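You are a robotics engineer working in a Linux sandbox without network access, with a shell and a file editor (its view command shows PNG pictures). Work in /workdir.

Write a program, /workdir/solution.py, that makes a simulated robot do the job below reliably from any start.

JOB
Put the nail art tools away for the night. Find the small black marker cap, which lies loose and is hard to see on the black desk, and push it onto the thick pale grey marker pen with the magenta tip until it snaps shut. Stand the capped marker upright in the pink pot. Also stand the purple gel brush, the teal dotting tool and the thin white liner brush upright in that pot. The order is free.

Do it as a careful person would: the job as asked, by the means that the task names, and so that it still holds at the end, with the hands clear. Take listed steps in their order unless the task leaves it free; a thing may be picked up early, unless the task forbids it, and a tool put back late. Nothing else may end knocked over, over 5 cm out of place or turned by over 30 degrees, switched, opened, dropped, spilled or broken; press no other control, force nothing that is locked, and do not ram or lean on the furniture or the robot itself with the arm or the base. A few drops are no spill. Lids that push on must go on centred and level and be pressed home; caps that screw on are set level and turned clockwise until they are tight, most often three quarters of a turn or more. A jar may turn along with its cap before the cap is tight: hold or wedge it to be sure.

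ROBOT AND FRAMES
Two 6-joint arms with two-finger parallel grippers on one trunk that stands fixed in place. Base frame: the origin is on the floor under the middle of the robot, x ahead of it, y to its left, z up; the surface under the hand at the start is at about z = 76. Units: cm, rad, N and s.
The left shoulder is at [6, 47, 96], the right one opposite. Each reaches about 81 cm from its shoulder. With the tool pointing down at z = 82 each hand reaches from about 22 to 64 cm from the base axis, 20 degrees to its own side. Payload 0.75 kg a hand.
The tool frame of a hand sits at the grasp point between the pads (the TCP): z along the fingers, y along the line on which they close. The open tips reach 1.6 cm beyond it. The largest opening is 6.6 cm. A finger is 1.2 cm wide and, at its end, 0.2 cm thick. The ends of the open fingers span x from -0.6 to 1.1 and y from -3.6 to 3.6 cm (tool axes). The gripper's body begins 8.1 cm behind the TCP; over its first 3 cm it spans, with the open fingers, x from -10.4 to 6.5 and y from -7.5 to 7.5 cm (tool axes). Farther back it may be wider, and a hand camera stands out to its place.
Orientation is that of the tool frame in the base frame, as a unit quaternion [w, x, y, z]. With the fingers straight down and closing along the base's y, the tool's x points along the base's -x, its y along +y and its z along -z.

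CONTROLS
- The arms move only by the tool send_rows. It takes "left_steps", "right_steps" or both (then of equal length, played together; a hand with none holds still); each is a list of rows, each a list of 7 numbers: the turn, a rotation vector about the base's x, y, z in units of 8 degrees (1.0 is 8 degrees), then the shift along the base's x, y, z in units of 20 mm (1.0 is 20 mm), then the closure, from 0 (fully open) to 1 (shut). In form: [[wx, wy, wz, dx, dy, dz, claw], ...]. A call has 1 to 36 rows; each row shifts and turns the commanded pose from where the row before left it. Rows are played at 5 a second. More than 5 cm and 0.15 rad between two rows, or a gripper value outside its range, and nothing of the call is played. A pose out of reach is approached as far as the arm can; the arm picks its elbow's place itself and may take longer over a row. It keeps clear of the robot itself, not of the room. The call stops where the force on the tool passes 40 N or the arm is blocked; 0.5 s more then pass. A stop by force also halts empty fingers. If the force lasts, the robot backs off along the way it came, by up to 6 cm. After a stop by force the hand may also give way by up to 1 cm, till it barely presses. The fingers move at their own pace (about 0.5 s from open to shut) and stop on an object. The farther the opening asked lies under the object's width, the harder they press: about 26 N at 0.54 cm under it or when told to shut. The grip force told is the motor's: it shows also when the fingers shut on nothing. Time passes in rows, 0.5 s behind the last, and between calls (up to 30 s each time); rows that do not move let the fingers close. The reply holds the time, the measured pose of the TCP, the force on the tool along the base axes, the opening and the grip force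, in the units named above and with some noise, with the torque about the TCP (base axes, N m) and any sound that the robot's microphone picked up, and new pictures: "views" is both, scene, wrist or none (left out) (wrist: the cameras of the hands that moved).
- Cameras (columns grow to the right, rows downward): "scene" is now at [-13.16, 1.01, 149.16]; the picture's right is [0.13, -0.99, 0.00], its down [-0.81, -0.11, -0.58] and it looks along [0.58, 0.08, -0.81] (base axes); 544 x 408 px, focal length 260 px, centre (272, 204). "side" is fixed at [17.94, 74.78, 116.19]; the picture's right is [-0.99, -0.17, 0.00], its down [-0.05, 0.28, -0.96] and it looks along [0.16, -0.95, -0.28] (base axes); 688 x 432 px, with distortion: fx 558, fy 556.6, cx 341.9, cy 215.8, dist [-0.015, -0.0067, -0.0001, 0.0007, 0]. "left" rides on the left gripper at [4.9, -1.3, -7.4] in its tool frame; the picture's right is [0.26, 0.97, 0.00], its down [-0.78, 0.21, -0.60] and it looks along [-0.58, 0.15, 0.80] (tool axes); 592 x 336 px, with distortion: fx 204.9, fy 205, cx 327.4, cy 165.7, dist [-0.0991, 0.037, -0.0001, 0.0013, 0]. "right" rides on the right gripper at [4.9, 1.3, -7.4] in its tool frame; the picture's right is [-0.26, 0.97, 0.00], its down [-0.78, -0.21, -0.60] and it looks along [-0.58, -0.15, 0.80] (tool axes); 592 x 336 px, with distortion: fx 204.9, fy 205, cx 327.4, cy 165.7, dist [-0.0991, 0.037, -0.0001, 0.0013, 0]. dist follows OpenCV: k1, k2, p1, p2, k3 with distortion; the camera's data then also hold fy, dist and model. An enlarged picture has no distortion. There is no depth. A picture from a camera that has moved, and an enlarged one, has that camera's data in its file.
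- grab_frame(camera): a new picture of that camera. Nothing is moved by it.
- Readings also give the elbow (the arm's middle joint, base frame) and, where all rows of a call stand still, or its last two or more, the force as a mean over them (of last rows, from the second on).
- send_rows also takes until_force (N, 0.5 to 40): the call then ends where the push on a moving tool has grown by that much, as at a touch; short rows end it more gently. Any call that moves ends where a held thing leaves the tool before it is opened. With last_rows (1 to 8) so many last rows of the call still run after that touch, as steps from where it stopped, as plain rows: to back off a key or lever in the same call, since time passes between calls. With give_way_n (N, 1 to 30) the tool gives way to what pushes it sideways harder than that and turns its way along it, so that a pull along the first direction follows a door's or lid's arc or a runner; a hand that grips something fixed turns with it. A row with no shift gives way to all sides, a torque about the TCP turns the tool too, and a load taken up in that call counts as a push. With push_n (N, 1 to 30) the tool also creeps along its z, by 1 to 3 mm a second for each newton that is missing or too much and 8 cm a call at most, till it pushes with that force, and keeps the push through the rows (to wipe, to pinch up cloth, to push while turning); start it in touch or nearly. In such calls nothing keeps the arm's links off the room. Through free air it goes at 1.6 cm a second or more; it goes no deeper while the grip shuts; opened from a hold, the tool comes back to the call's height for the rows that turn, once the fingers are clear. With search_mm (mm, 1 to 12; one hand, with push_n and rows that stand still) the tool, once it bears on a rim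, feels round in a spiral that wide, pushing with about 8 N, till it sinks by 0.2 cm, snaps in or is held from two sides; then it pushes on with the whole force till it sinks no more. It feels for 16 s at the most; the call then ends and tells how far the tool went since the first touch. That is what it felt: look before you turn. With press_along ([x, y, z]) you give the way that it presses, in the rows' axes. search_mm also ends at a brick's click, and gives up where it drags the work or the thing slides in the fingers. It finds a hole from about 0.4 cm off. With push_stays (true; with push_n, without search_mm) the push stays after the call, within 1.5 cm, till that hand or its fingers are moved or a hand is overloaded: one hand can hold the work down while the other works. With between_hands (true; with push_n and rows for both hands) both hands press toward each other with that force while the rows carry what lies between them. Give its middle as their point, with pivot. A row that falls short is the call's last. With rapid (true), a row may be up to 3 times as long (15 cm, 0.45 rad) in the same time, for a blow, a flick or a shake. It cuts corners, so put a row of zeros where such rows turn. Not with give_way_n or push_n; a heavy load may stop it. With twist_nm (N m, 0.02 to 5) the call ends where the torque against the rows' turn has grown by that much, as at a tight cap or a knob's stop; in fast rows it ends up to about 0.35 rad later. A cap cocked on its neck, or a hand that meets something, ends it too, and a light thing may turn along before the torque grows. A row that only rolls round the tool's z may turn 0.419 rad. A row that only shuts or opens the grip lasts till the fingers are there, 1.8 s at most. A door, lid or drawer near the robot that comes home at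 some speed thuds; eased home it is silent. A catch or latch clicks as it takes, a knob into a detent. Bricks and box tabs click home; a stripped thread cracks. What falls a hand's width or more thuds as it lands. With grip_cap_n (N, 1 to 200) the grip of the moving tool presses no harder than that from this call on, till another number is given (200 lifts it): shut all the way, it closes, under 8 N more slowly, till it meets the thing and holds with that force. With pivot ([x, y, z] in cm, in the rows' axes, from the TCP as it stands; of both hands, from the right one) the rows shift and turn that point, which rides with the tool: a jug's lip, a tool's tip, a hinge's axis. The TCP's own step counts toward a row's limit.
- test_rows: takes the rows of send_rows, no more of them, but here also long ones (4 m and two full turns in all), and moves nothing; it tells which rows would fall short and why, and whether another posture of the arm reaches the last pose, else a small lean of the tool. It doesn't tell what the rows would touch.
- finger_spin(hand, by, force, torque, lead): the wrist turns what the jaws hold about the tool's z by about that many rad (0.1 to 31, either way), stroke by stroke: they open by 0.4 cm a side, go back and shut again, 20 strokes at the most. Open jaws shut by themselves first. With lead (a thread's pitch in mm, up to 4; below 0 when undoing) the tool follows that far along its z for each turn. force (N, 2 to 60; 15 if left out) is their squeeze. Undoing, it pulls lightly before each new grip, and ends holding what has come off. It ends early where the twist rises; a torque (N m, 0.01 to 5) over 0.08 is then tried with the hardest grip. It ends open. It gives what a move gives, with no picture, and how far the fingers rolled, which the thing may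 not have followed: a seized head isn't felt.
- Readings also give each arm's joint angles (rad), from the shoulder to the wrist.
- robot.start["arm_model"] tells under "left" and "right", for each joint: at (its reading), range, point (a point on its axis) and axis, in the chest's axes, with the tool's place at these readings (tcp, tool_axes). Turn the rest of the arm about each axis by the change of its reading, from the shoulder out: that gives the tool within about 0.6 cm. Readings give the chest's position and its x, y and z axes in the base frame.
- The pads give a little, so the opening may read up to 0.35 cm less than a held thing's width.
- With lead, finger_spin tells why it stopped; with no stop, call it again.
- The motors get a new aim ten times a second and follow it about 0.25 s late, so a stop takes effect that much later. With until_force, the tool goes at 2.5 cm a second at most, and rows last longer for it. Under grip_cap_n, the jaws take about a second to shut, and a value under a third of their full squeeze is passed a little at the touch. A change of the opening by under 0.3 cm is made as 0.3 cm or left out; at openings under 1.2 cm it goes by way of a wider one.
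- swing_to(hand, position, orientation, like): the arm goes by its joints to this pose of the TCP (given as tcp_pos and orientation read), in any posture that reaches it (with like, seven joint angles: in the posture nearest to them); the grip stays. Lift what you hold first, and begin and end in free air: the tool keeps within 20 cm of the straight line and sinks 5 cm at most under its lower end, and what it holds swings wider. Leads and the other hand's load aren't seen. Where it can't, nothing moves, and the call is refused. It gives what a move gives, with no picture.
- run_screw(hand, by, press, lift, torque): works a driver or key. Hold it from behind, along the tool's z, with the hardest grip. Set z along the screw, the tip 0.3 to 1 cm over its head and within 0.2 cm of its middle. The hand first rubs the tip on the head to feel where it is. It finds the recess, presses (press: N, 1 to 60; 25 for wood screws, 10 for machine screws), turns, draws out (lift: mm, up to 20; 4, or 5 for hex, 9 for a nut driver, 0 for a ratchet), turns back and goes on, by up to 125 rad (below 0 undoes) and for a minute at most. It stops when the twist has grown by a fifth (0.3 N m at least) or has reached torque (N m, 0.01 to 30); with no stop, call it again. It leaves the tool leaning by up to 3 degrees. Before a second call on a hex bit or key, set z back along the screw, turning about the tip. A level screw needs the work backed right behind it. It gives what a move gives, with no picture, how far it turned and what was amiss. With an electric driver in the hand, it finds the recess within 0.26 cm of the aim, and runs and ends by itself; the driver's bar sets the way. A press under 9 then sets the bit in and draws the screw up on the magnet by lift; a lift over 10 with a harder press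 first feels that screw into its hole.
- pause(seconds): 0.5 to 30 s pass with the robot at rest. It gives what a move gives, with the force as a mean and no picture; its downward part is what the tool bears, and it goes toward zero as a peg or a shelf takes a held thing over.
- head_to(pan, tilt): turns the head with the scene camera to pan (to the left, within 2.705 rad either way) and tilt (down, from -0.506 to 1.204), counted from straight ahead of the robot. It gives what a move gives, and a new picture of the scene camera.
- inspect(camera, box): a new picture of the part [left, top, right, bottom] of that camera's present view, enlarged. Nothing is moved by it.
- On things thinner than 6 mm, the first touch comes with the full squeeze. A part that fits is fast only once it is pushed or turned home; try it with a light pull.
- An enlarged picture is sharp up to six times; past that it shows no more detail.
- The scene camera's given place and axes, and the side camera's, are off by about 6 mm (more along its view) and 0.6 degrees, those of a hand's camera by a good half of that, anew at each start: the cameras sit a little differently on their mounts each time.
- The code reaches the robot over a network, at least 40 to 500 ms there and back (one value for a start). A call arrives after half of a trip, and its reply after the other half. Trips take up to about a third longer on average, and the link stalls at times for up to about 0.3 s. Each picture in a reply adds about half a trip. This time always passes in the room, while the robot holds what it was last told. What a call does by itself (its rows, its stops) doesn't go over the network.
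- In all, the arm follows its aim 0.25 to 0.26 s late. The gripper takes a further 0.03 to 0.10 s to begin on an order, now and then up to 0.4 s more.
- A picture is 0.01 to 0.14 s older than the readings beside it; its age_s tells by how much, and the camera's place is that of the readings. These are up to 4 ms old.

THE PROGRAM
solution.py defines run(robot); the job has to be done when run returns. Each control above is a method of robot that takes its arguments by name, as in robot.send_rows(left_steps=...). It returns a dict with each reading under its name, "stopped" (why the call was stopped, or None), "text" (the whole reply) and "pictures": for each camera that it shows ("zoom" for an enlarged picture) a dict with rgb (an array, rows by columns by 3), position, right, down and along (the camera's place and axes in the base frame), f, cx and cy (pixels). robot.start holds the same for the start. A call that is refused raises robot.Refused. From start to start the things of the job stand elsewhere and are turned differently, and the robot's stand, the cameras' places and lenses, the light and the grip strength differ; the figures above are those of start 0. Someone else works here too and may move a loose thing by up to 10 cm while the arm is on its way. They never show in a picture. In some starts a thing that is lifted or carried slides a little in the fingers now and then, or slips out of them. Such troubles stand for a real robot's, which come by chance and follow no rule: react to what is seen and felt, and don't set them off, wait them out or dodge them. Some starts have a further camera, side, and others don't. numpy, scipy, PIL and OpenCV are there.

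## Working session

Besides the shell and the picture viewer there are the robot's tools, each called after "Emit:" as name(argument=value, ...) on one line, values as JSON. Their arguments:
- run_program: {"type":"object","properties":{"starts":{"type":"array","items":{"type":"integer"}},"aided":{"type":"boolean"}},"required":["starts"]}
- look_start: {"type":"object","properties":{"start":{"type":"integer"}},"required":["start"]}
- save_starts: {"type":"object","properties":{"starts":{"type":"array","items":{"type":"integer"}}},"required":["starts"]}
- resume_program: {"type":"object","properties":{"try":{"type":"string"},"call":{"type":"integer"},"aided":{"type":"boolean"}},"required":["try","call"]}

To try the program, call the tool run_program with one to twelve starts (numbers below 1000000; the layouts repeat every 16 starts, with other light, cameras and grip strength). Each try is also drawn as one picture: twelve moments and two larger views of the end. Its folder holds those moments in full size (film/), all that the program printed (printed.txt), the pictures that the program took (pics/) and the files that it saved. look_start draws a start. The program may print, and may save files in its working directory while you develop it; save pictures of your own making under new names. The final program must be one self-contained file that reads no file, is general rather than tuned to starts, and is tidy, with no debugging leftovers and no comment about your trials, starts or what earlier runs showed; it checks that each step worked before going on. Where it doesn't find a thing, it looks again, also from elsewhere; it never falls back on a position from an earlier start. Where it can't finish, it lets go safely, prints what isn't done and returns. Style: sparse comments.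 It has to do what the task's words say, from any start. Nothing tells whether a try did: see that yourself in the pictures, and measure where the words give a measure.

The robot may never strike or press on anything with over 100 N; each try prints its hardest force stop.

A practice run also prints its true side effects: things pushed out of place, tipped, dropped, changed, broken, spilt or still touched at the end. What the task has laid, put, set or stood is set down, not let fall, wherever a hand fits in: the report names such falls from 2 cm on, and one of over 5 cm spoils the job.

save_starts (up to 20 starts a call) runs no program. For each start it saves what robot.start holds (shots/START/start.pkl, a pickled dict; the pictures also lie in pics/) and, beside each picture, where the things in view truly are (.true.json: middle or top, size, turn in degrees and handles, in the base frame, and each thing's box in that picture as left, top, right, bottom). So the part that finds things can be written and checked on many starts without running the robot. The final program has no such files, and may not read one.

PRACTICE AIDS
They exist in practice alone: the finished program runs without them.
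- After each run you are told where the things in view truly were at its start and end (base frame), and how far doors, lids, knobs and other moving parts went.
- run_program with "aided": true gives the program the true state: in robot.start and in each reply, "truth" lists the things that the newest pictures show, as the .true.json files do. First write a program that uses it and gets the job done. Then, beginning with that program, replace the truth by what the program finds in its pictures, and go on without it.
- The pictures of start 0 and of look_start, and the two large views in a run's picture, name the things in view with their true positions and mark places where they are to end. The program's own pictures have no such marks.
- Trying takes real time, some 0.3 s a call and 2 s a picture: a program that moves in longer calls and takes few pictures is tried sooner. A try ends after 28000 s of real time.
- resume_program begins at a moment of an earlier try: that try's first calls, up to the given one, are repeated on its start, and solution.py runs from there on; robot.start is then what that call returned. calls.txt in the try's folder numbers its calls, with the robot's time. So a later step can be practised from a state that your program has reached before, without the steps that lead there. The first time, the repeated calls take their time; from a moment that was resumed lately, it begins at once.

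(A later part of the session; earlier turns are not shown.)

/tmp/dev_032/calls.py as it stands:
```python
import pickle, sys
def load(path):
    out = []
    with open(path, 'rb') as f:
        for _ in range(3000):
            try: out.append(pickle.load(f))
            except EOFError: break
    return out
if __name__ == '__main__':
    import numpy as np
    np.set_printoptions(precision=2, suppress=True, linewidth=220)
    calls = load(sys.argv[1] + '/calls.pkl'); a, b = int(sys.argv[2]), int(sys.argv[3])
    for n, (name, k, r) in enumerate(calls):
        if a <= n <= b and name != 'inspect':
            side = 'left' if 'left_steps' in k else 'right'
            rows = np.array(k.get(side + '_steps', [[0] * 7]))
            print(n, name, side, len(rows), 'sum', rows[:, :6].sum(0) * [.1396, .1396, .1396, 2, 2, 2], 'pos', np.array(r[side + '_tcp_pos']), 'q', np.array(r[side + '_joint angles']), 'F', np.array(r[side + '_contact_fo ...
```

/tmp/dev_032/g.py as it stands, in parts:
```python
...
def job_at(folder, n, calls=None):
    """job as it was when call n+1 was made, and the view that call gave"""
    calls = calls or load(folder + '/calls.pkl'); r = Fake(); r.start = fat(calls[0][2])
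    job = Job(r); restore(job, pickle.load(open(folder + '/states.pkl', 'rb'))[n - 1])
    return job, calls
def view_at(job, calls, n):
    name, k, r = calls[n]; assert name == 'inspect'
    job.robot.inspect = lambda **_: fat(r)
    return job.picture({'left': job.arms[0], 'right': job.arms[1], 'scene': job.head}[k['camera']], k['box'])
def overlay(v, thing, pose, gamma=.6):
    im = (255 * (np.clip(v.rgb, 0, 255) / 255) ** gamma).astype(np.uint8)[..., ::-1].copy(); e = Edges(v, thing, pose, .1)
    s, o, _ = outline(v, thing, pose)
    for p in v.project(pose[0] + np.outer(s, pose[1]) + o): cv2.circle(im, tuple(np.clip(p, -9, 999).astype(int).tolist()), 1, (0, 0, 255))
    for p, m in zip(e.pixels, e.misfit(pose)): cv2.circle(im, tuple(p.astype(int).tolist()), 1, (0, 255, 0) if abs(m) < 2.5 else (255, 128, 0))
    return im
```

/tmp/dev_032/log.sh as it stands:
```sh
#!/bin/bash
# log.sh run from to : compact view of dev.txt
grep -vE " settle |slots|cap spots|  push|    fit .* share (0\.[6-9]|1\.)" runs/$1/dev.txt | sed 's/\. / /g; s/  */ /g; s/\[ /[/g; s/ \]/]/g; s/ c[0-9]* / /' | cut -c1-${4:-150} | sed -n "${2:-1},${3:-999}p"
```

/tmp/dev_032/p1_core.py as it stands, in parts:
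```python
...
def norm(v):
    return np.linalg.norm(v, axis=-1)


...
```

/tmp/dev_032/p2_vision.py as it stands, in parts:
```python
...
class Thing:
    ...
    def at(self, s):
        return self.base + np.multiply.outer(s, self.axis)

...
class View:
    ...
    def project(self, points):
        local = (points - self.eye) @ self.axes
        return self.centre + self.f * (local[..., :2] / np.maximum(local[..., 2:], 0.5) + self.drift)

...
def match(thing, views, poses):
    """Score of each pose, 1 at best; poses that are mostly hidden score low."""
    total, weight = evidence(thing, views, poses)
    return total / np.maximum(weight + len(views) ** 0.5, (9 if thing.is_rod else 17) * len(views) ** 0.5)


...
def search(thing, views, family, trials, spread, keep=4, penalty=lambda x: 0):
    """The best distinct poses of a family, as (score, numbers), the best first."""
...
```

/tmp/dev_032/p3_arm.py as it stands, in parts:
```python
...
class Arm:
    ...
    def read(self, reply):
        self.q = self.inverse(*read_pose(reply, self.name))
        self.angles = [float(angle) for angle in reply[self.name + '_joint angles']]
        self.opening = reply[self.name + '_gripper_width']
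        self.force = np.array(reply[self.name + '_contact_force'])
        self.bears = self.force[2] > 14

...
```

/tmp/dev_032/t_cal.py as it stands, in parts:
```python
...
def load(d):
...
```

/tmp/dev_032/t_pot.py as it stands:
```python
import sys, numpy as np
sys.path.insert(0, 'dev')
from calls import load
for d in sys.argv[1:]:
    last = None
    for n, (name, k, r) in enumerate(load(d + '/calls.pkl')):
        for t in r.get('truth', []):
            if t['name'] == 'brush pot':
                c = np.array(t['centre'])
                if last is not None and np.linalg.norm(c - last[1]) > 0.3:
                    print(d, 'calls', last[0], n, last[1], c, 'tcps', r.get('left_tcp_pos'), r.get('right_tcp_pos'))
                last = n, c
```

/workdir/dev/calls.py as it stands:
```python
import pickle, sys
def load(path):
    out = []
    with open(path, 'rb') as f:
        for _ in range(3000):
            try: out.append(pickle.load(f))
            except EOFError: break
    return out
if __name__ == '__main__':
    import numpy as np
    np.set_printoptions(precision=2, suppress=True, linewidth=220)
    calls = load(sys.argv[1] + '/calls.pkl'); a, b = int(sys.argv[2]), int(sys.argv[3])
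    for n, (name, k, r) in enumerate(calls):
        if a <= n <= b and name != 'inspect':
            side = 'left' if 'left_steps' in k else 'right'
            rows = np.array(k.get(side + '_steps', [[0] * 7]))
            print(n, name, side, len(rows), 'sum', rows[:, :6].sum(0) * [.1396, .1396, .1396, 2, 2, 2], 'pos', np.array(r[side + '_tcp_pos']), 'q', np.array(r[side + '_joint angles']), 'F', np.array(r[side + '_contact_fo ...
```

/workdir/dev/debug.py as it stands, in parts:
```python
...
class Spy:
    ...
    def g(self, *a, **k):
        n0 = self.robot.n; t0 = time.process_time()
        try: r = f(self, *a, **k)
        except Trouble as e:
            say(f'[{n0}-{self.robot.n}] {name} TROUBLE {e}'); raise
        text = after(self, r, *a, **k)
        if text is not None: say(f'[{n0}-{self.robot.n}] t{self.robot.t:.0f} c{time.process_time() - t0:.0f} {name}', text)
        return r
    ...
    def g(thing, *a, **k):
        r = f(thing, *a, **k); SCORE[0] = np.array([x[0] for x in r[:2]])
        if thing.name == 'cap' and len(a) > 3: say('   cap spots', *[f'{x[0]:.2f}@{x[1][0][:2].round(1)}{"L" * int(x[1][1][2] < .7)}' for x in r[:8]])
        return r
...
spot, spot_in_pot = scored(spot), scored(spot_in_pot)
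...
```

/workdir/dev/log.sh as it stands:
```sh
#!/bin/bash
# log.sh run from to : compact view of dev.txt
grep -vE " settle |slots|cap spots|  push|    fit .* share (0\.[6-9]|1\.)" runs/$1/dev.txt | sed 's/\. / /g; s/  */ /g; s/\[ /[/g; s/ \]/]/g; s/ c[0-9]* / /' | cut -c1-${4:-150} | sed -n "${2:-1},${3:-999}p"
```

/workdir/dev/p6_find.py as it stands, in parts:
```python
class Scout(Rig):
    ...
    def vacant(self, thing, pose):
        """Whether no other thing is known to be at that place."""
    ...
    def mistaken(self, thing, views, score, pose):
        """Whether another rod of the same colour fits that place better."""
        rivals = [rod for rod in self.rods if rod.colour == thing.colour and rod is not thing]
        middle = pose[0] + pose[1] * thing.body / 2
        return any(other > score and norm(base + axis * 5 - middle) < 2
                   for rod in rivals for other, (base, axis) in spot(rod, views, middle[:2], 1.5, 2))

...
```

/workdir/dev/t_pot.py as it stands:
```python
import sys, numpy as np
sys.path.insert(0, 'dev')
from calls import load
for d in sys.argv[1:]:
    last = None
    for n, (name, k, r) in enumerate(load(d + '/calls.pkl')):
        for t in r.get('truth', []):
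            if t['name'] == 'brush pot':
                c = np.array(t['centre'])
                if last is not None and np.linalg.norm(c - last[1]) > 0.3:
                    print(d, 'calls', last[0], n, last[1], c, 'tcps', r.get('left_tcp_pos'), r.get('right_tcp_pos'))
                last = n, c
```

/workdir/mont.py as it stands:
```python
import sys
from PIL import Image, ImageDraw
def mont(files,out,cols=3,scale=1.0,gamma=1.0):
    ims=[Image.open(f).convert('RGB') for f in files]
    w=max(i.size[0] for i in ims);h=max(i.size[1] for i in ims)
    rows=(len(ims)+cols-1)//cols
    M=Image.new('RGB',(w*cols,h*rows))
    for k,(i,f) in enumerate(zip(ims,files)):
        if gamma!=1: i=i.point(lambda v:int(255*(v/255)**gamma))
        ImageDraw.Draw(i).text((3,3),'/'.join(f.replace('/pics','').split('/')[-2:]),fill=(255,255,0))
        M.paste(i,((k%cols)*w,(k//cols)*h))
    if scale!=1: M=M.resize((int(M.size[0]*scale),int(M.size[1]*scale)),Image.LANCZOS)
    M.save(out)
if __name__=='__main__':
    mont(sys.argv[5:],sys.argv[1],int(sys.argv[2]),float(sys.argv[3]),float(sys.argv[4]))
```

```bash
cd /workdir && dev/log.sh 033_start86 1 999 150 | grep -E "sight_mouth" | awk 'NR<=8 || NR%4==0' | head -20; echo; dev/log.sh 033_start86 1 999 170 | grep -vE "locate_in_pot|sight_mouth|watch_pot" | sed -n '/does not go over/,$p' | head -50;  timeout 100 python3 dev/t_pot.py runs/033_start86 | head -5
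```

```text
[300-302] t598 sight_mouth True [-0.31 -0.22 1.65] F [-8 -10 -4.] w 1.1 true [-0.3 -0.2 1.7] tilt 1 0
[305-307] t607 sight_mouth True [-0.28 -0.36 1.54] F [10 10 1.] w 1.01 true [-0.2 -0.4 1.5] tilt 17 2
[312-314] t619 sight_mouth True [-0.09 -0.23 1.62] F [2 2 0.] w 1.01 true [0 -0.2 1.5] tilt 17 2
[318-320] t629 sight_mouth True [-0.22 -0.3 1.37] F [8 11 1.] w 1.01 true [-0.1 -0.3 1.3] tilt 17 3
[323-325] t638 sight_mouth True [-0.16 -0.13 1.47] F [2 3 5.] w 1.01 true [-0.1 -0.2 1.5] tilt 17 3
[329-331] t648 sight_mouth True [-0.08 -0.21 1.61] F [12 14 -2.] w 1.01 true [0 -0.2 1.5] tilt 17 3
[335-337] t660 sight_mouth True [-0.18 -0.15 1.39] F [4 5 -2.] w 1.01 true [0 -0.1 1.3] tilt 17 4
[340-342] t669 sight_mouth True [-0.22 -0.26 1.43] F [2 4 5.] w 1.01 true [0 -0.1 1.3] tilt 17 4
[366-368] t715 sight_mouth True [-0.07 -0.16 1.56] F [-8 -12 0.] w 0.99 true [0.1 0.1 1.5] tilt 17 5
[389-391] t756 sight_mouth True [-0.15 -0.27 1.51] F [9 10 3.] w 0.99 true [0 0.1 1.4] tilt 17 7
[418-420] t803 sight_mouth False [0.05 -0.41 1.63] F [-12 -15 2.] w 0.99 true [0.4 0.1 1.6] tilt 17 8
[441-443] t843 sight_mouth False [-0.22 -0.07 1.53] F [-0 -0 -8.] w 0.99 true [0.1 0.4 1.5] tilt 17 9
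[541-543] t1023 sight_mouth True [0.04 0.19 1.17] F [-12 18 2.] w 1.1 true [0 0.2 1.2] tilt 1 1

[292-449] start_cap TROUBLE the cap does not go over the neck
[454-456] t873 let_go right loose
[450-456] t873 put_down right
[459-462] t881 check_hold 1.40 marker [37.89 -0.59 84.96] ax [0.04 0.18 0.98] d [-0.21 -0.29 -0.24] tilt 10 hold [-6.22 -0.1 6.2] [0.81 0 -0.58]
[466-468] t899 let_go left loose
[459-468] t899 put_down left
[471-471] t905 locate True [0.82 0.48] pot [53.45 -1.2 79.75] ax [0 0 1.] d [-0.45 -0.2 -0.05] tilt 0
[474-474] t905 locate True [0.69 0.69] pot [53.51 -1.13 79.75] ax [0 0 1.] d [-0.39 -0.13 -0.05] tilt 0
[475-475] t905 locate True [0.82 0.48] pot [53.45 -1.2 79.75] ax [0 0 1.] d [-0.45 -0.2 -0.05] tilt 0
 fit pot share 0.59 x [-0.1 -0.11]
[478-478] t905 locate True [0.67 0.67] pot [53.52 -1.13 79.75] ax [0 0 1.] d [-0.38 -0.13 -0.05] tilt 0
[478-478] t905 plan_capping 6 cost 7.1 right foot [38 -8 76.] point [-0.34 0.94 0] pick [4.89 0.4]
[484-484] t928 locate True [0.8 0.7] marker [38.15 4.41 76.58] ax [-1 -0 0.] d [-0.15 0.01 -0.02] tilt 90
[490-491] t941 grip right 0 -> 1.1
[478-492] t943 take right marker [38.19 4.57 80.47] ax [-1 -0.01 -0] d [-0.21 -0.03 0.07] tilt 90 grasp [8.2 0.44 -0.05] hold [-7.02 -0 4.87] [0.9 0 -0.43]
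[496-499] t951 check_hold 0.20 marker [37.91 -7.96 84.76] ax [0.02 -0 1] d [-0.09 -0.06 0.06] tilt 1 hold [-7.14 -0.15 4.92] [0.9 0.01 -0.44]
[501-504] t957 check_hold 0.13 marker [38.09 -7.87 81.87] ax [-0.01 -0 1] d [-0.11 0.03 -0.03] tilt 1 hold [-7.15 -0.03 4.96] [0.9 0.01 -0.43]
 fit cap share 0.34 x [-0.09 -0.02]
[510-510] t967 locate True [0.96 0.41] cap [32.17 -4.06 77.1] ax [0 0 1.] d [-0.23 -0.16 0] tilt 0
[514-515] t978 grip left 0 -> 1.13
[504-516] t980 take left cap [32.18 -4.03 81.14] ax [0 0 1.] d [-0.32 -0.03 -0.06] tilt 0 grasp [4.89 0.4] hold [0.68 -0 1.81] [-0.39 -0 -0.92]
[520-521] t986 sight_seat [-0.18 -0.11 0.08] cap [38.11 -7.73 89.73] ax [-0.01 -0.01 1] d [-0.29 -0.03 0.03] tilt 1
[519-558] t1048 start_cap 
 SOUND 564 heard: snap
[558-565] t1060 press True l dp [-0.07 0.07 -0.04] dr 0.009 F [-14 20 -7] w 1.01
[565-567] t1066 let_go left on
[567-569] t1066 neck_shows False
 fit marker share 0.58 x [0.07 0.03 0.07 0 0.01] [-1 0.] [0 0.]
[578-579] t1093 check_hold 2.41 marker [52.75 -0.26 92.42] ax [-0.4 0.01 0.92] d [0.75 0.14 0.52] tilt 10 hold [-5.79 0.37 6.91] [0.78 -0.03 -0.63]
[579-579] t1093 locate True [0.72 0.72] pot [53.55 -1.1 79.75] ax [0 0 1.] d [-0.35 -0.1 -0.05] tilt 0
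 fit marker share 0.39 x [-0.39 0.42 -0.04 -0.31 0.04] [12 -4.] [0 0.]
 fit marker share 0.44 x [-0.04 0.02 0.03 -0.02 0.01] [9 -3.] [0 0.]
[585-586] t1106 check_hold 0.20 marker [51.99 -0.85 91.02] ax [-0.15 0.07 0.99] d [0.69 0.15 0.32] tilt 8 hold [-5.94 0.31 6.8] [0.79 -0.02 -0.61]
[586-586] t1106 locate True [0.71 0.71] pot [53.49 -1.18 79.75] ax [0 0 1.] d [-0.41 -0.18 -0.05] tilt 0
 fit marker share 0.24 x [1.03 -0.22 0.07 -0.22 0.01] [2 2.] [0 0.]
 fit marker share 0.18 x [0.01 0.05 0.03 -0.14 0.04] [-1 -0.] [0 0.]
 fit marker share 0.24 x [1.03 -0.22 0.07 -0.22 0.01] [2 2.] [0 0.]
[597-600] t1130 check_hold 0.00 marker [52.04 -0.19 91.36] ax [-0.19 0.05 0.98] d [2.44 0.61 -1.04] tilt 55 hold [-5.94 0.31 6.8] [0.79 -0.02 -0.61]
[604-604] t1142 locate False [] pot
[605-605] t1142 locate False [0.01 0] pot
[608-608] t1150 locate False [0.54 0.17] pot
[612-612] t1160 locate False [0.32 0.29] pot
[619-619] t1184 locate False [0.33 0.28] pot
[624-624] t1197 locate False [0.25 0.13] pot
[629-629] t1211 locate False [0.26 0.22] pot
[634-634] t1227 locate False [0.12 0.07] pot
[641-641] t1261 locate False [0.04 0.03] pot
[646-646] t1275 locate False [0.17 0.17] pot
[652-652] t1297 locate False [0.09 0.07] pot
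[657-657] t1310 locate False [0.09 0.06] pot
runs/033_start86 calls 587 588 [53.9 -1.  79.8] [50.7 -1.6 80.8] tcps [47.42, 12.95, 108.25] [49.86, -1.38, 87.73]
runs/033_start86 calls 588 589 [50.7 -1.6 80.8] [51.1 -1.7 80.8] tcps [47.45, 12.95, 108.26] [49.81, -1.5, 86.19]
runs/033_start86 calls 595 596 [51.2 -1.7 80.8] [46.8 -1.3 79.1] tcps [31.01, 33.02, 101.7] [49.96, -2.14, 90.98]
```

```bash
cd /workdir && ls runs/033_start86 | grep -E "fit_5(79|86)"; python3 mont.py v/m.png 3 0.75 1 runs/033_start86/fit_579_*mar*.jpg runs/033_start86/fit_586_*mar*.jpg; grep -E "^\[57[0-9]|fit marker" runs/033_start86/dev.txt | sed 's/  */ /g' | tail -14 | cut -c1-170; sed -n '/^def search/,/^def desk_trials/p' dev/p2_vision.py
```

```text
fit_579_187_mar_right.jpg
fit_579_188_mar_left.jpg
fit_579_189_mar_scene.jpg
fit_579_190_pot_left.jpg
fit_579_191_pot_scene.jpg
fit_586_192_mar_right.jpg
fit_586_193_mar_left.jpg
fit_586_194_mar_scene.jpg
fit_586_195_pot_left.jpg
fit_586_196_pot_scene.jpg
 fit marker share 0.65 x [ 0.16 -0.43 0.06 0.24 -0.04] [7. 3.] [0. 0.]
 fit marker share 0.58 x [0.07 0.03 0.07 0. 0.01] [-1. 0.] [0. 0.]
 fit marker share 0.65 x [ 0.16 -0.43 0.06 0.24 -0.04] [7. 3.] [0. 0.]
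[578-579] t1093 c0 check_hold 2.41 marker [52.75 -0.26 92.42] ax [-0.4 0.01 0.92] d [0.75 0.14 0.52] tilt 10 hold [-5.79 0.37 6.91] [ 0.78 -0.03 -0.63]
[579-579] t1093 c0 locate True [0.72 0.72] pot [53.55 -1.1 79.75] ax [0. 0. 1.] d [-0.35 -0.1 -0.05] tilt 0
 fit marker share 0.39 x [-0.39 0.42 -0.04 -0.31 0.04] [12. -4.] [0. 0.]
 fit marker share 0.44 x [-0.04 0.02 0.03 -0.02 0.01] [ 9. -3.] [0. 0.]
 fit marker share 0.24 x [ 1.03 -0.22 0.07 -0.22 0.01] [2. 2.] [0. 0.]
 fit marker share 0.18 x [ 0.01 0.05 0.03 -0.14 0.04] [-1. -0.] [0. 0.]
 fit marker share 0.24 x [ 1.03 -0.22 0.07 -0.22 0.01] [2. 2.] [0. 0.]
 fit marker share 0.33 x [ 1.87 -0.61 0.03 0.62 0.06] [-0. 0.] [-5. 2.]
 fit marker share 0.32 x [0.03 0.07 0.1 0.09 0.01] [ 0. -0.] [0. 1.]
 fit marker share 0.32 x [ 1.89 -0.61 0.01 0.61 0.06] [-0. 0.] [-5. 2.]
 fit marker share 0.29 x [-0.04 0.08 0.07 0.05 0.01] [ 0. -0.] [1. 1.]
def search(thing, views, family, trials, spread, keep=4, penalty=lambda x: 0):
    """The best distinct poses of a family, as (score, numbers), the best first."""
    def score(x):
        return match(thing, views, family(x)) - penalty(x)

    if not len(trials):
        return []
    scores = np.concatenate([score(part) for part in np.array_split(trials, len(trials) // 4000 + 1)])
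    found = []
    for _ in range(keep):
        start = trials[scores.argmax()]
        x, value = climb(score, start, spread)
        found.append((value, x))
        scores[norm((trials - start) / spread) < 6] = -9
    return sorted(found, key=lambda item: -item[0])


def desk_trials(thing, views, centre, reach, lying):
```

View /workdir/v/m.png

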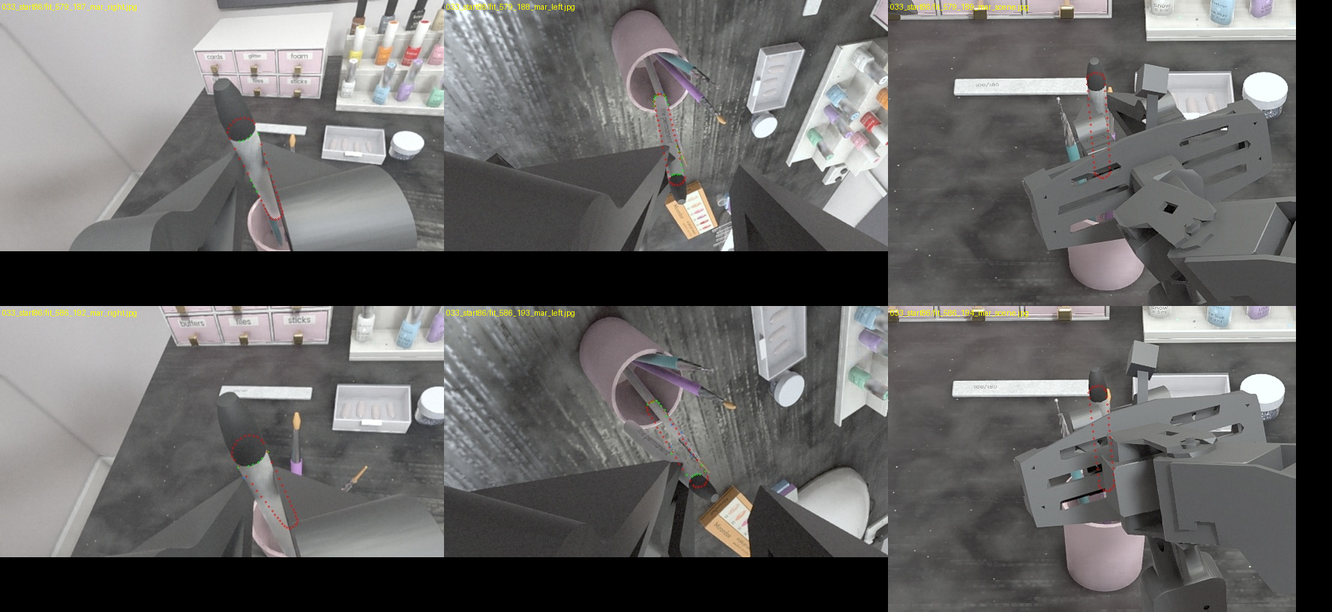

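```bash
cd /workdir && cat > dev/t_holds.py <<'EOF'
import sys, glob, re, numpy as np
rows = []
for d in sorted(sum((glob.glob(f'runs/{p}_start*') for p in sys.argv[1:]), [])):
    shares = []
    lines = open(d + '/dev.txt').read().split('\n')
    for i, line in enumerate(lines):
        m = re.match(r'\s+fit (\w+)[\w ]* share ([\d.]+)', line)
        if m: shares.append(float(m[2])); continue
        m = re.match(r'\[(\d+)-(\d+)\] t\d+ c\d+ check_hold ([\d.]+) (\w+)[\w ]* \[(.*?)\] ax \[(.*?)\] d \[(.*?)\] tilt (\d+)', line)
        if m:
            ax, dd = np.array(m[6].split(), float), np.array(m[7].split(), float)
            rows.append((d[5:], int(m[2]), int(m[2]) - int(m[1]), m[4], float(m[3]), shares[-3:], np.linalg.norm(dd), np.degrees(np.arccos(min(1, ax[2]))), int(m[8])))
        shares = []
for kind in (1, 3):
    sel = [r for r in rows if r[2] == kind]
    print('views', kind, len(sel))
    for name in ('marker', 'gel', 'dotting', 'liner'):
        s = [r[5][-1] for r in sel if r[3] == name and r[5]]
        if s: print('  ', name, len(s), np.percentile(s, [0, 5, 10, 25, 50, 90]).round(2))
for r in rows:
    if r[4] > 0.9 or r[6] > 0.75 or abs(r[7] - r[8]) > 3.5 or (r[5] and r[5][-1] < 0.55):
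        print(*r[:6], f'd {r[6]:.2f} tilt {r[7]:.0f} true {r[8]}')
EOF
python3 dev/t_holds.py 030 031 032 033; sed -n '/^def fit(/,/^def mouth_offset/p' dev/p2_vision.py | head -60
```

```text
views 1 167
   marker 41 [0.44 0.69 0.71 0.74 0.81 0.88]
   gel 43 [0.88 0.91 0.91 0.93 0.93 0.94]
   dotting 41 [0.73 0.85 0.89 0.93 0.93 0.94]
   liner 42 [0.79 0.81 0.81 0.84 0.89 0.96]
views 3 112
   marker 111 [0.24 0.75 0.79 0.82 0.85 0.91]
   liner 1 [0.77 0.77 0.77 0.77 0.77 0.77]
030_start52 66 3 marker 0.18 [0.89, 0.89] d 0.86 tilt 0 true 1
030_start52 71 3 marker 0.14 [0.85, 0.85] d 0.90 tilt 0 true 0
030_start52 132 1 marker 0.19 [0.77, 0.79] d 0.75 tilt 11 true 11
030_start52 168 1 gel 0.22 [0.91, 0.91] d 0.83 tilt 11 true 12
030_start52 202 1 dotting 0.19 [0.9, 0.93] d 0.77 tilt 11 true 12
030_start52 236 1 liner 0.46 [0.51, 0.85] d 0.84 tilt 11 true 11
030_start53 219 1 liner 4.37 [0.82, 0.45, 0.82] d 0.67 tilt 26 true 26
030_start57 64 3 marker 0.33 [0.83, 0.84] d 0.98 tilt 0 true 1
030_start57 69 3 marker 0.24 [0.84, 0.84] d 1.08 tilt 0 true 0
030_start57 109 1 marker 0.43 [0.61, 0.69] d 0.85 tilt 11 true 12
030_start57 146 1 gel 0.16 [0.94, 0.94] d 0.98 tilt 11 true 12
030_start57 182 1 dotting 0.31 [0.85, 0.85] d 0.92 tilt 11 true 11
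030_start57 220 1 liner 0.29 [0.41, 0.81] d 0.93 tilt 11 true 12
030_start60 189 1 dotting 4.2 [0.73, 0.2, 0.73] d 0.42 tilt 24 true 24
031_start62 166 1 gel 0.91 [0.93, 0.93] d 0.38 tilt 11 true 12
031_start69 63 3 marker 0.33 [0.65, 0.75] d 0.75 tilt 0 true 1
031_start69 68 3 marker 0.11 [0.78, 0.78] d 0.80 tilt 0 true 0
031_start69 188 1 dotting 0.55 [0.93, 0.93] d 0.77 tilt 11 true 11
033_start85 221 1 liner 0.35 [0.93, 0.93] d 0.77 tilt 11 true 12
033_start85 270 3 marker 2.4 [0.84, 0.38, 0.84] d 0.40 tilt 73 true 74
033_start85 367 1 marker 0.35 [0.65, 0.83] d 0.81 tilt 8 true 10
033_start86 136 1 gel 1.95 [0.93, 0.93] d 0.26 tilt 0 true 2
033_start86 462 3 marker 1.4 [0.89, 0.89] d 0.43 tilt 11 true 10
033_start86 579 1 marker 2.41 [0.65, 0.58, 0.65] d 0.92 tilt 23 true 10
033_start86 586 1 marker 0.2 [0.39, 0.44] d 0.78 tilt 8 true 8
033_start86 600 3 marker 0.0 [0.24, 0.18, 0.24] d 2.72 tilt 11 true 55
033_start86 676 3 marker 0.0 [0.33, 0.32] d 2.68 tilt 63 true 127
033_start86 688 3 marker 0.0 [0.32, 0.29] d 2.78 tilt 63 true 127
033_start89 194 1 liner 0.32 [0.93, 0.93] d 0.76 tilt 11 true 11
033_start89 324 1 marker 0.31 [0.69, 0.73] d 0.82 tilt 11 true 11
def fit(thing, views, family, start, spread, reaches=(0.25, 0.12, 0.07), drifting=()):
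    """Refine a pose of a family on the edges in the views: its numbers, and the share of edges that agree.

    The aim of the drifting views is corrected along with it.
    """
    def numbers(z):
        for view, drift in zip(drifting, z[len(start):].reshape(-1, 2)):
            view.drift = 0.005 * drift
        return start + z[:len(start)] * spread

    z = np.zeros(len(start) + 2 * len(drifting))
    for reach in reaches:
        pose = family(numbers(z))
        edges = [Edges(view, thing, pose, reach) for view in views]

        def residuals(z):
            pose = family(numbers(z))
            return np.concatenate([soften(e.misfit(pose) * min(1, 0.1 / reach)) for e in edges] + [z])

        z = least_squares(residuals, z, max_nfev=20).x
    x = numbers(z)
    return x, sum(e.agreeing(family(x)) for e in edges) / (sum(e.expected for e in edges) + 3)


def mouth_offset(cap, marker, rotation, views):
```

```bash
cd /workdir && for d in runs/03[0-3]_start*; do awk '/sight_mouth/{n++} /start_cap/{printf "%d ", n; n=0}' $d/dev.txt; done; echo; dev/log.sh 033_start87 1 999 150 | grep -vE "locate_in_pot|locate True .* pot |sight_mouth|watch_pot|fit pot" | sed -n '/slipped out/,$p' | head -16; echo; dev/log.sh 033_start89 1 999 170 | grep -E "gel brush" | tail -8
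```

```text
3 5 2 3 2 6 2 2 3 3 2 7 4 6 2 5 3 4 3 7 2 4 2 10 2 3 2 2 3 2 3 5 6 2 3 25 6 2 4 3 5 

[164-164] t299 locate_in_pot True [0.86 0.54] gel brush [54.73 -5.2 82.14] ax [0.61 -0.01 0.79] d [-1.07 0.2 -0.16] tilt 35 butt [-3.08 -0.14] lean 37
[169-169] t304 locate_in_pot True [0.82 0.42] gel brush [54.65 -5.19 82.03] ax [0.63 -0.01 0.78] d [-1.15 0.21 -0.27] tilt 35 butt [-3.07 -0.14] lean 39
[206-206] t359 locate_in_pot True [0.85 0.3] gel brush [54.6 -5.13 82.14] ax [0.61 0 0.79] d [-1.2 0.27 -0.16] tilt 35 butt [-3.06 -0.16] lean 37
[211-211] t363 locate_in_pot True [0.73 0.29] gel brush [54.67 -5.08 82.04] ax [0.63 0.01 0.78] d [-1.13 0.32 -0.26] tilt 35 butt [-3.06 -0.16] lean 39
[215-215] t363 locate_in_pot True [0.73 0.26] gel brush [54.67 -5.1 82.04] ax [0.63 0.01 0.78] d [-1.13 0.3 -0.26] tilt 35 butt [-3.05 -0.16] lean 39
[244-244] t403 locate_in_pot True [0.73 0.27] gel brush [54.59 -5.14 82.11] ax [0.61 -0 0.79] d [-1.21 0.26 -0.19] tilt 35 butt [-3.04 -0.16] lean 38
[248-248] t403 locate_in_pot True [0.73 0.28] gel brush [54.6 -5.15 82.1] ax [0.61 0 0.79] d [-1.2 0.25 -0.2] tilt 35 butt [-3.04 -0.17] lean 38
[337-337] t534 locate_in_pot True [0.8 0.21] gel brush [54.73 -5.08 82.16] ax [0.6 0.01 0.8] d [-1.17 0.42 -0.24] tilt 35 butt [-3.07 -0.18] lean 37
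```

```bash
cd /workdir && dev/log.sh 033_start87 1 999 150 | grep -vE "locate_in_pot|locate True .* pot |sight_mouth|watch_pot|fit pot" | tail -32 | head -22; echo; dev/log.sh 033_start89 1 999 190 | grep -vE "locate True .* pot |fit pot" | grep -B12 -A1 -m1 "locate_in_pot"; grep -A3 "check_hold.*gel" runs/033_start89/dev.txt | grep settle | cut -c1-120;  grep "slots" runs/033_start89/dev.txt | sed 's/  */ /g' | sed -n 1,8p | cut -c1-130
```

```text
[253-254] t439 grip left 0 -> 1.1
[239-255] t440 take left marker [34.39 3.91 80.4] ax [-1 0.02 0.01] d [-0.11 0.41 0] tilt 90 grasp [8.2 0.44 0] hold [-7.06 0 4.6] [0.9 -0 -0.43]
[258-261] t446 check_hold 0.19 marker [38.02 -0.4 85.17] ax [-0 -0.01 1] d [0.02 0.4 -0.03] tilt 1 hold [-7.04 0.08 4.77] [0.9 -0.01 -0.43]
[263-266] t451 check_hold 0.38 marker [37.93 -0.31 81.61] ax [0 0.01 1] d [0.03 0.09 -0.29] tilt 0 hold [-7.1 0.12 5.15] [0.9 -0.01 -0.44]
 fit cap share 0.30 x [-0.02 -0.23]
[272-272] t458 locate True [0.96 0.39] cap [45.04 -7.48 77.1] ax [0 0 1.] d [0.04 0.52 0] tilt 0
[278-279] t470 grip right 0 -> 1.12
[266-280] t472 take right cap [45.31 -7.38 81.15] ax [-0 -0 1.] d [0.11 0.52 -0.15] tilt 0 grasp [1.75 0.55] hold [0.78 0 1.87] [-0.52 -0 -0.85]
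[289-290] t482 sight_seat [-0.09 0.21 0.34] cap [38.06 -0.38 89.53] ax [0 0.02 1] d [0.06 0.42 -0.17] tilt 1
[283-298] t489 start_cap 
 SOUND 304 heard: snap
[298-305] t499 press True r dp [0.06 0.02 -0.03] dr 0.008 F [0 3 -1] w 1.12
[305-307] t504 let_go right on
[307-309] t504 neck_shows False
 STOP 313 stopped in row 18 (left hand): the held thing left the tool; the commanded pose is now the measured one
 SOUND 313 heard: thud
[318-318] t523 locate True [0.65 0.6] marker [30.3 5.12 76.58] ax [-0.99 0.12 0] d [-0.3 0.42 -0.02] tilt 90
[327-327] t534 locate False [0.91 0.58] marker
[321-327] take TROUBLE the marker is not where it was
[329-329] t538 locate True [0.65 0.65] marker [30.3 5.11 76.58] ax [-0.99 0.12 0] d [-0.3 0.41 -0.02] tilt 90
[338-338] t549 locate False [0.9 0.61] marker
[332-338] take TROUBLE the marker is not where it was

[60-73] t164 take right cap [44.28 -7.67 80.83] ax [0 -0.01 1] d [-0.72 0.23 -0.07] tilt 0 grasp [0.35 0.25] hold [0.63 -0 1.74] [-0.26 0 -0.97]
 PRETEND 76 ['work', 'put_away', 'clear_hands', 'put_down', 'approach', 'expect_room']
[76-79] t173 track_pot inf
[74-79] put_down TROUBLE the pot has been moved
[85-87] t187 let_go right loose
[80-87] t187 put_down right
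[96-96] t199 locate True [0.93 0.68] gel brush [30.1 13.07 76.4] ax [-1 -0 0.] d [-0.8 0.07 0] tilt 90
[102-103] t209 grip left 0 -> 0.67
[90-104] t211 take left gel brush [30.2 12.96 80.4] ax [-1 -0 -0.] d [-0.9 0.06 -0] tilt 90 grasp [9.2 0.22 -0.05] hold [-8.46 0 3.38] [0.97 -0 -0.23]
[107-108] t223 watch_pot right tcp [46.75 -19.37 108.97] eye [44.76 -27.05 113.2] room 6.0
[110-111] t223 check_hold 0.13 gel brush [55.41 -4.94 91.85] ax [0.21 0 0.98] d [-0.69 0.16 -0.05] tilt 12 hold [-8.43 0.05 3.27] [0.97 -0.01 -0.23]
[119-121] t238 let_go left potted
[126-126] t244 locate_in_pot True [0.93 0.29] gel brush [54.6 -5.14 82.12] ax [0.61 -0 0.79] d [-1.2 0.26 -0.18] tilt 35 butt [-3.06 -0.14] lean 38
[131-131] t248 locate_in_pot True [0.83 0.19] gel brush [54.61 -5.2 82.06] ax [0.62 -0.01 0.78] d [-1.19 0.2 -0.24] tilt 35 butt [-3.07 -0.14] lean 38
[112-112] t226 c0 settle tol 0.25 l dp [-0.11 -0.02 -0.1 ] dr 0.005 F [-11  17   4]
[113-114] t229 c0 settle tol 0.25 l dp [-0.06 -0.04  0.02] dr 0.004 F [-12  16   6]
[46-46] t118 c0 slots left 90 cost 4.4 point [ 0.22 -0.85 -0.47] axis [0.18 0. 0.98]
[46-46] t118 c1 slots right 168 cost 2.3 point [ 0.81 0. -0.58] axis [ 0.18 -0. 0.98]
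[60-60] t143 c0 slots left 53 cost 4.7 point [ 0.84 -0.33 -0.43] axis [ 0.18 -0. 0.98]
[60-60] t143 c1 slots right 103 cost 3.8 point [ 0.9 0. -0.44] axis [ 0.18 -0. 0.98]
[90-90] t192 c0 slots left 57 cost 2.6 point [ 0.85 -0.34 -0.4 ] axis [0.2 0. 0.98]
[90-90] t192 c1 slots right 132 cost 1.4 point [ 0.88 0. -0.48] axis [ 0.2 -0. 0.98]
[105-105] t211 c1 slots left 57 cost 2.8 point [ 0.85 -0.34 -0.41] axis [ 0.2 -0. 0.98]
[131-131] t248 c0 slots left 57 cost 5.3 point [ 0.87 -0.38 -0.31] axis [0.16 0.13 0.98]
```

```bash
cd /workdir && cat > dev/t_87.py <<'EOF'
exec(open('/workdir/dev/g.py').read())
job, calls = job_at('runs/033_start87', 327)
v = view_at(job, calls, 327); m = job.marker
for score, pose in spot(m, [v], m.at(m.body / 2)[:2], 3)[:2]:
    middle = pose[0] + pose[1] * m.body / 2
    print(score, pose, job.vacant(m, pose), job.mistaken(m, [v], score, pose), [(r.name, r.state, [round(s, 2) for s, p in spot(r, [v], middle[:2], 1.5, 2)]) for r in job.rods if r.colour == m.colour])
calls = load('runs/033_start89/calls.pkl')
for n in range(110, 127):
    name, k, r = calls[n]
    t = [t for t in r.get('truth', []) if t['name'] == 'gel brush']
    print(n, name, r.get('left_tcp_pos'), r.get('left_gripper_width'), r.get('left_contact_force'), [(x['centre'], x.get('tilt')) for x in t])
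EOF
timeout 200 python3 dev/t_87.py; cat runs/0{24,30,31,32,33}_start*/dev.txt | grep "locate_in_pot True" | sed -E 's/.* tilt ([0-9]+) .*/\1/' | sort -n | uniq -c | tr '\n' ';'
```

```text
0.8553991998944964 (array([26.71,  5.43, 76.58]), array([ 0.99, -0.13,  0.  ])) True True [('marker', 'loose', [np.float64(0.86), np.float64(0.79)]), ('liner brush', 'potted', [np.float64(0.9), np.float64(0.58)])]
0.7856544767107282 (array([36.5 ,  4.36, 76.58]), array([-0.99,  0.1 ,  0.  ])) True True [('marker', 'loose', [np.float64(0.86), np.float64(0.78)]), ('liner brush', 'potted', [np.float64(0.91), np.float64(0.58)])]
110 inspect None None None [([56.1, -5.1, 91.9], 12)]
111 inspect None None None [([56.1, -5.1, 91.9], 12)]
112 send_rows [54.5, -4.85, 94.46] 0.67 [-11.3, 16.8, 4.4] [([56.3, -5.2, 92.1], 12)]
113 send_rows [54.25, -4.85, 86.69] 0.67 [-1.5, 0.8, 5.3] [([56.1, -5.3, 84.6], 12)]
114 send_rows [54.51, -4.82, 86.83] 0.67 [-12.4, 16.2, 6.2] [([56.4, -5.3, 84.7], 12)]
115 send_rows [54.5, -4.89, 86.0] 0.67 [-1.4, 0.2, 4.8] [([56.3, -5.3, 84.0], 12)]
116 send_rows [54.45, -4.83, 85.49] 0.67 [0.8, -0.2, 4.5] [([56.3, -5.3, 83.4], 12)]
117 send_rows [54.49, -4.82, 85.62] 0.67 [7.5, -9.2, -7.2] [([56.3, -5.3, 83.5], 11)]
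118 inspect None None None [([56.3, -5.3, 83.6], 11)]
119 inspect None None None [([56.3, -5.3, 83.6], 11)]
120 send_rows [54.48, -4.84, 85.66] 1.76 [1.5, -0.9, -1.9] [([55.8, -5.4, 82.3], 35)]
121 send_rows [49.21, -2.95, 88.08] 1.76 [12.0, -15.9, -8.7] [([55.8, -5.4, 82.3], 35)]
122 send_rows [31.28, 34.61, 101.56] 1.76 [11.7, -6.6, 2.7] [([55.8, -5.4, 82.3], 35)]
123 send_rows [31.3, 34.71, 101.51] 6.58 [-1.4, 0.5, 1.6] [([55.8, -5.4, 82.3], 35)]
124 inspect None None None [([55.8, -5.4, 82.3], 35)]
125 inspect None None None [([55.8, -5.4, 82.3], 35)]
126 inspect None None None [([55.8, -5.4, 82.3], 35)]
      3 10;     71 11;     85 12;    117 13;    180 14;    150 15;     71 16;     24 17;      1 18;      7 19;     10 35;
```

```bash
cd /workdir && cat > dev/t_release.py <<'EOF'
import sys, glob, re, numpy as np
sys.path.insert(0, 'dev')
from calls import load
rows = []
for d in sorted(sum((glob.glob(f'runs/{p}_start*') for p in sys.argv[1:]), [])):
    calls = load(d + '/calls.pkl'); name = None
    for line in open(d + '/dev.txt'):
        m = re.search(r'check_hold [\d.]+ (marker|gel brush|dotting tool|liner brush)', line)
        if m: name = m[1].replace('marker', 'marker pen')
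        m = re.match(r'\[(\d+)-(\d+)\] t\d+ c\d+ let_go (\w+) potted', line)
        if m:
            a = int(m[1])
            def get(ns, what):
                for n in ns:
                    for t in calls[n][2].get('truth', []):
                        if t['name'] == what: return t
            b0, b1, pot = get(range(a, a - 4, -1), name), get(range(a + 2, min(a + 9, len(calls))), name), get(range(a, 0, -1), 'brush pot')
            if b0 and b1:
                r0 = np.linalg.norm(np.subtract(b0['centre'], pot['centre'])[:2])
                rows.append((name, b0['centre'][2] - b1['centre'][2], b0['tilt'], b1['tilt'], r0, b0['centre'][2], d))
for name in ('marker pen', 'gel brush', 'dotting tool', 'liner brush'):
    s = np.array([r[1:6] for r in rows if r[0] == name])
    print(name, len(s))
    for label, col in zip(('drop', 'tilt0', 'tilt1', 'r0', 'z0'), s.T): print('   ', label, np.percentile(col, [0, 10, 50, 90, 100]).round(2))
    print('    dtilt by drop', [(lo, np.round(np.mean((s[:, 2] - s[:, 1])[(s[:, 0] >= lo) & (s[:, 0] < lo + .2)]), 1)) for lo in (-.05, .15, .35) if ((s[:, 0] >= lo) & (s[:, 0] < lo + .2)).any()])
EOF
timeout 500 python3 dev/t_release.py 030 031 032 033 | sed 's/np.float64//g'; sed -n '1,66p' dev/p2_vision.py; sed -n '/^def rod_score/,/^def blob_score/p' dev/p2_vision.py
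```

```text
marker pen 38
    drop [0.  0.1 0.3 0.9 1. ]
    tilt0 [10. 10. 10. 11. 11.]
    tilt1 [11.  11.7 13.  14.  15. ]
    r0 [1.55 1.7  1.8  1.9  1.92]
    z0 [82.3 82.4 82.6 83.2 83.3]
    dtilt by drop [(-0.05, (2.5)), (0.15, (2.5)), (0.35, (2.9))]
gel brush 40
    drop [0.  0.1 0.3 0.5 1.3]
    tilt0 [11. 11. 12. 12. 13.]
    tilt1 [13.  13.9 15.  16.  35. ]
    r0 [1.96 2.02 2.14 2.28 2.37]
    z0 [83.4  83.5  83.6  83.71 83.9 ]
    dtilt by drop [(-0.05, (1.4)), (0.15, (3.0)), (0.35, (3.5))]
dotting tool 40
    drop [0.   0.09 0.3  0.4  0.5 ]
    tilt0 [11. 12. 12. 13. 13.]
    tilt1 [11.  13.  15.  15.2 17. ]
    r0 [1.94 2.1  2.24 2.37 2.43]
    z0 [83.5 83.6 83.8 83.9 83.9]
    dtilt by drop [(-0.05, (2.5)), (0.15, (2.2)), (0.35, (2.8))]
liner brush 40
    drop [0.1 0.2 0.5 0.7 1.8]
    tilt0 [12. 12. 12. 12. 13.]
    tilt1 [12. 13. 14. 16. 19.]
    r0 [1.94 2.12 2.27 2.41 2.48]
    z0 [83.6  83.79 84.   84.2  85.2 ]
    dtilt by drop [(-0.05, (2.5)), (0.15, (2.4)), (0.35, (2.4))]
# ---------------------------------------------------------------- things

class Thing:
    """A solid of revolution: radius over the distance from its base, and where it was last seen."""

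    def __init__(self, name, colour, profile, length=None, tip=None):
        self.name, self.colour, self.tip = name, colour, tip
        self.profile = np.array(profile, float)
        self.body = self.profile[-1, 0]
        self.length = length or self.body
        self.radius = self.profile[:, 1].max()
        self.is_rod = self.length > 10
        self.base = self.axis = None
        self.state, self.misses = 'lost', 0

    @property
    def pose(self):
        return self.base, self.axis

    @pose.setter
    def pose(self, pose):
        self.base, self.axis = pose

    def at(self, s):
        return self.base + np.multiply.outer(s, self.axis)

    def beads(self, pose=None):
        """Spheres (x, y, z, radius) that stand for it where clearances are reckoned."""
        base, axis = pose or self.pose
        if self.radius > 2:
            ring = heading(np.arange(20) * np.pi / 10) * (self.radius - 0.2)
            points = np.concatenate([base + ring + Z * h for h in span(0.3, self.length - 0.25, 1.2)])
            return np.c_[points, np.full(len(points), 0.25)]
        s = span(0.3, self.length - 0.2, 0.6)
        return np.c_[base + np.outer(s, axis), np.interp(s, *self.profile.T, right=0.6 if self.tip == 'black' else 0.3)]

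    def lying(self, x):
        """Poses on the desk from the middle's x, y and the heading."""
        axis = heading(x[..., 2])
        return x * [1, 1, 0] + Z * (DESK + self.radius) - axis * self.body / 2, axis

    def standing(self, x):
        base = x[..., :1] * X + x[..., 1:2] * Y + Z * DESK
        return base, base * 0 + Z

    def on_desk(self, pose=None):
        """The way it rests on the desk, and the numbers that say where."""
        base, axis = pose or self.pose
        if abs(axis[2]) > 0.7:
            return self.standing, base[:2]
        return self.lying, np.r_[(base + axis * self.body / 2)[:2], bearing(axis)]


def make_things():
    handle = [(0, 0.2), (1.2, 0.4), (10.5, 0.4)]
    return {thing.name: thing for thing in (
        Thing('marker', 'white', [(0, 0.38), (0.3, 0.56), (10.1, 0.58)], 11.8, 'magenta'),
        Thing('gel brush', 'purple', handle, 14.2, 'tan'),
        Thing('dotting tool', 'teal', handle, 14.5),
        Thing('liner brush', 'white', handle, 14.6, 'tan'),
        Thing('cap', 'black', [(0, 0.61), (0.8, 0.61), (1.65, 0.47), (2.2, 0.3)]),
        Thing('pot', 'pink', [(0, 3.05), (7.5, 3.3)]))}


POT_FLOOR, POT_MOUTH = 0.5, 2.9
NECK, CAP_MOUTH = 0.46, 0.58
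def rod_score(view, rod, base, axis):
    """How well each pose puts the rod on a bar of its colour and width, with the right tip: (sum, weight)."""
    base, axis = base[:, None], axis[:, None]
    side = unit(np.cross(axis, base + axis * 5 - view.eye))
    slack = 0.15 * (axis[..., 2:] > 0.7)

    def value(colour, s, across=0.0):
        return view.value(colour, base + axis * np.array(s)[:, None] + side * across)

    def bar(colour, s, inner, outer):
        inner, outer = np.maximum(inner - slack, 0), outer + slack
        inside = np.minimum(value(colour, s, inner), value(colour, s, -inner))
        return inside - np.maximum(value(colour, s, outer), value(colour, s, -outer))

    r, end = rod.radius, rod.body
    along = list(np.linspace(1.2, end - 0.5, 9))
    parts = [(along, bar(rod.colour, along, r - 0.2, r + 0.22)),
             ([-0.3], value(rod.colour, [0.4]) - value(rod.colour, [-0.45]))]
    if rod.name != 'marker':
        parts.append(([end + 0.9, end + 1.9], 1.5 * bar('white', [end + 0.9, end + 1.9], 0.05, 0.55)))
        if rod.colour != 'white':
            parts.append(([end + 0.3], value(rod.colour, [end - 0.5]) - value(rod.colour, [end + 0.5])))
        if rod.tip:
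            parts.append(([13.5, 13.9], 2 * bar(rod.tip, [13.5, 13.9], 0, 0.5)))
    elif rod.tip == 'magenta':
        neck = end + np.linspace(0.3, 0.9, 5)
        parts.append((neck, 1.5 * bar(rod.tip, neck, 0.1, 0.8)))
    else:
        parts.append(([end + 0.3], value('white', [end - 0.5]) - value('white', [end + 0.5])))
        parts.append(([end + 0.8, end + 1.5], bar('black', [end + 0.8, end + 1.5], 0.2, 0.8)))
    stations = np.concatenate([s for s, _ in parts])
    seen = view.shows(base + axis * stations[:, None])
    scores = np.clip(np.concatenate([v for _, v in parts], 1), -0.2, 0.55) / 0.55
    return (scores * seen).sum(1), seen.sum(1)


def blob_score(view, thing, base, axis):
```

```bash
cd /workdir && cat > dev/t_87.py <<'EOF'
exec(open('/workdir/dev/g.py').read())
ims = []
for n in (318, 327):
    job, calls = job_at('runs/033_start87', n)
    v = view_at(job, calls, n); m = job.marker
    print(m.tip, m.length)
    found = spot(m, [v], np.array([30.5, 5]), 3)[:2]
    for score, pose in found: print(n, round(score, 2), pose)
    c = v.project(found[0][1][0] + found[0][1][1] * 5).astype(int)
    im = overlay(v, m, found[0][1], 0.8)
    ims.append(cv2.resize(im, (int(im.shape[1] * 420 / im.shape[0]), 420)))
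    ims.append(cv2.resize((255 * v.map('black') if hasattr(v, 'map') else im[..., 0]).astype(np.uint8), ims[-1].shape[1::-1])[..., None].repeat(3, 2))
cv2.imwrite('v/m.png', np.hstack([ims[0], ims[2]]))
EOF
timeout 200 python3 dev/t_87.py; sed -n '116,172p' dev/p2_vision.py
```

```text
black 12.3
318 0.93 (array([37.02,  4.28, 76.58]), array([-0.99,  0.12,  0.  ]))
318 0.8 (array([26.98,  5.59, 76.58]), array([ 0.99, -0.13,  0.  ]))
black 12.3
327 0.85 (array([26.71,  5.42, 76.58]), array([ 0.99, -0.13,  0.  ]))
327 0.78 (array([36.49,  4.33, 76.58]), array([-0.99,  0.11,  0.  ]))
    def project(self, points):
        local = (points - self.eye) @ self.axes
        return self.centre + self.f * (local[..., :2] / np.maximum(local[..., 2:], 0.5) + self.drift)

    def scale(self, point):
        """Pixels to the centimetre at a point."""
        return self.f / max((point - self.eye) @ self.axes[:, 2], 0.5)

    def signal(self, colour):
        """A map that is higher on things of this colour than around them."""
        if colour not in self.maps:
            rgb = cv2.GaussianBlur(self.rgb, (0, 0), 0.8)
            high, low = rgb.max(2), rgb.min(2)
            if colour == 'black':
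                value = -2.5 * np.log(ndimage.grey_opening(rgb.mean(2), 5) + 8)
            elif colour in ('white', 'rim'):
                value = np.log(np.maximum(2 * low - high, 0) + 25)
            elif colour == 'magenta':
                red, green, blue = np.moveaxis(rgb, 2, 0)
                excess = red - green - 1.5 * np.maximum(blue - red, 0) - np.maximum(green - blue, 0)
                value = np.clip(2.2 * excess / (red + 12), 0, 1)
            else:
                hue, width, saturation = HUES[colour]
                off = (cv2.cvtColor(rgb, cv2.COLOR_RGB2HSV)[..., 0] - hue + 180) % 360 - 180
                value = np.minimum((high - low) / (high + 45) / saturation, 1) * np.clip(2 - 1.5 * abs(off) / width, 0, 1)
                value *= np.clip((high - 25) / 45, 0, 1)
            self.maps[colour] = value.astype(np.float32)
        return self.maps[colour]

    def sample(self, colour, pixels):
        return ndimage.map_coordinates(self.signal(colour), np.moveaxis(pixels[..., ::-1] - 0.5, -1, 0), order=1, mode='nearest')

    def value(self, colour, points):
        return self.sample(colour, self.project(points))

    def shows(self, points, colour=None):
        """Which points are in the picture and not behind a hand or the pot. Black is lost in front of a hand too."""
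        ray = points - self.eye
        at = np.moveaxis(self.project(points)[..., ::-1] - 0.5, -1, 0)
        seen = ndimage.map_coordinates(self.depth, at, order=0) > (500 if colour == 'black' else norm(ray))
        if self.pot is not None and colour not in ('pink', 'rim'):
            flat, offset = ray[..., :2], (self.pot.base - self.eye)[:2]
            square = dot(flat, flat) + 1e-9
            middle = flat @ offset / square
            half = middle ** 2 - (offset @ offset - self.pot.radius ** 2) / square
            for t in (middle - np.sqrt(abs(half)), middle + np.sqrt(abs(half))):
                seen &= (half < 0) | (t < 0) | (t > 1) | (self.eye[2] + t * ray[..., 2] > DESK + self.pot.length)
        return seen


def white_balance(rgb):
    """Gains that make the mostly grey room of a wide picture neutral."""
    rgb = cv2.blur(rgb.astype(np.float32), (5, 5)).reshape(-1, 3)
    rgb = rgb[(rgb.mean(1) > 25) & (rgb.max(1) < 235)]
    if len(rgb) < 500:
        return np.ones(3, np.float32)
    return np.clip(1 / np.median(rgb / rgb.mean(1, keepdims=True), 0), 0.75, 1.3).astype(np.float32)
```

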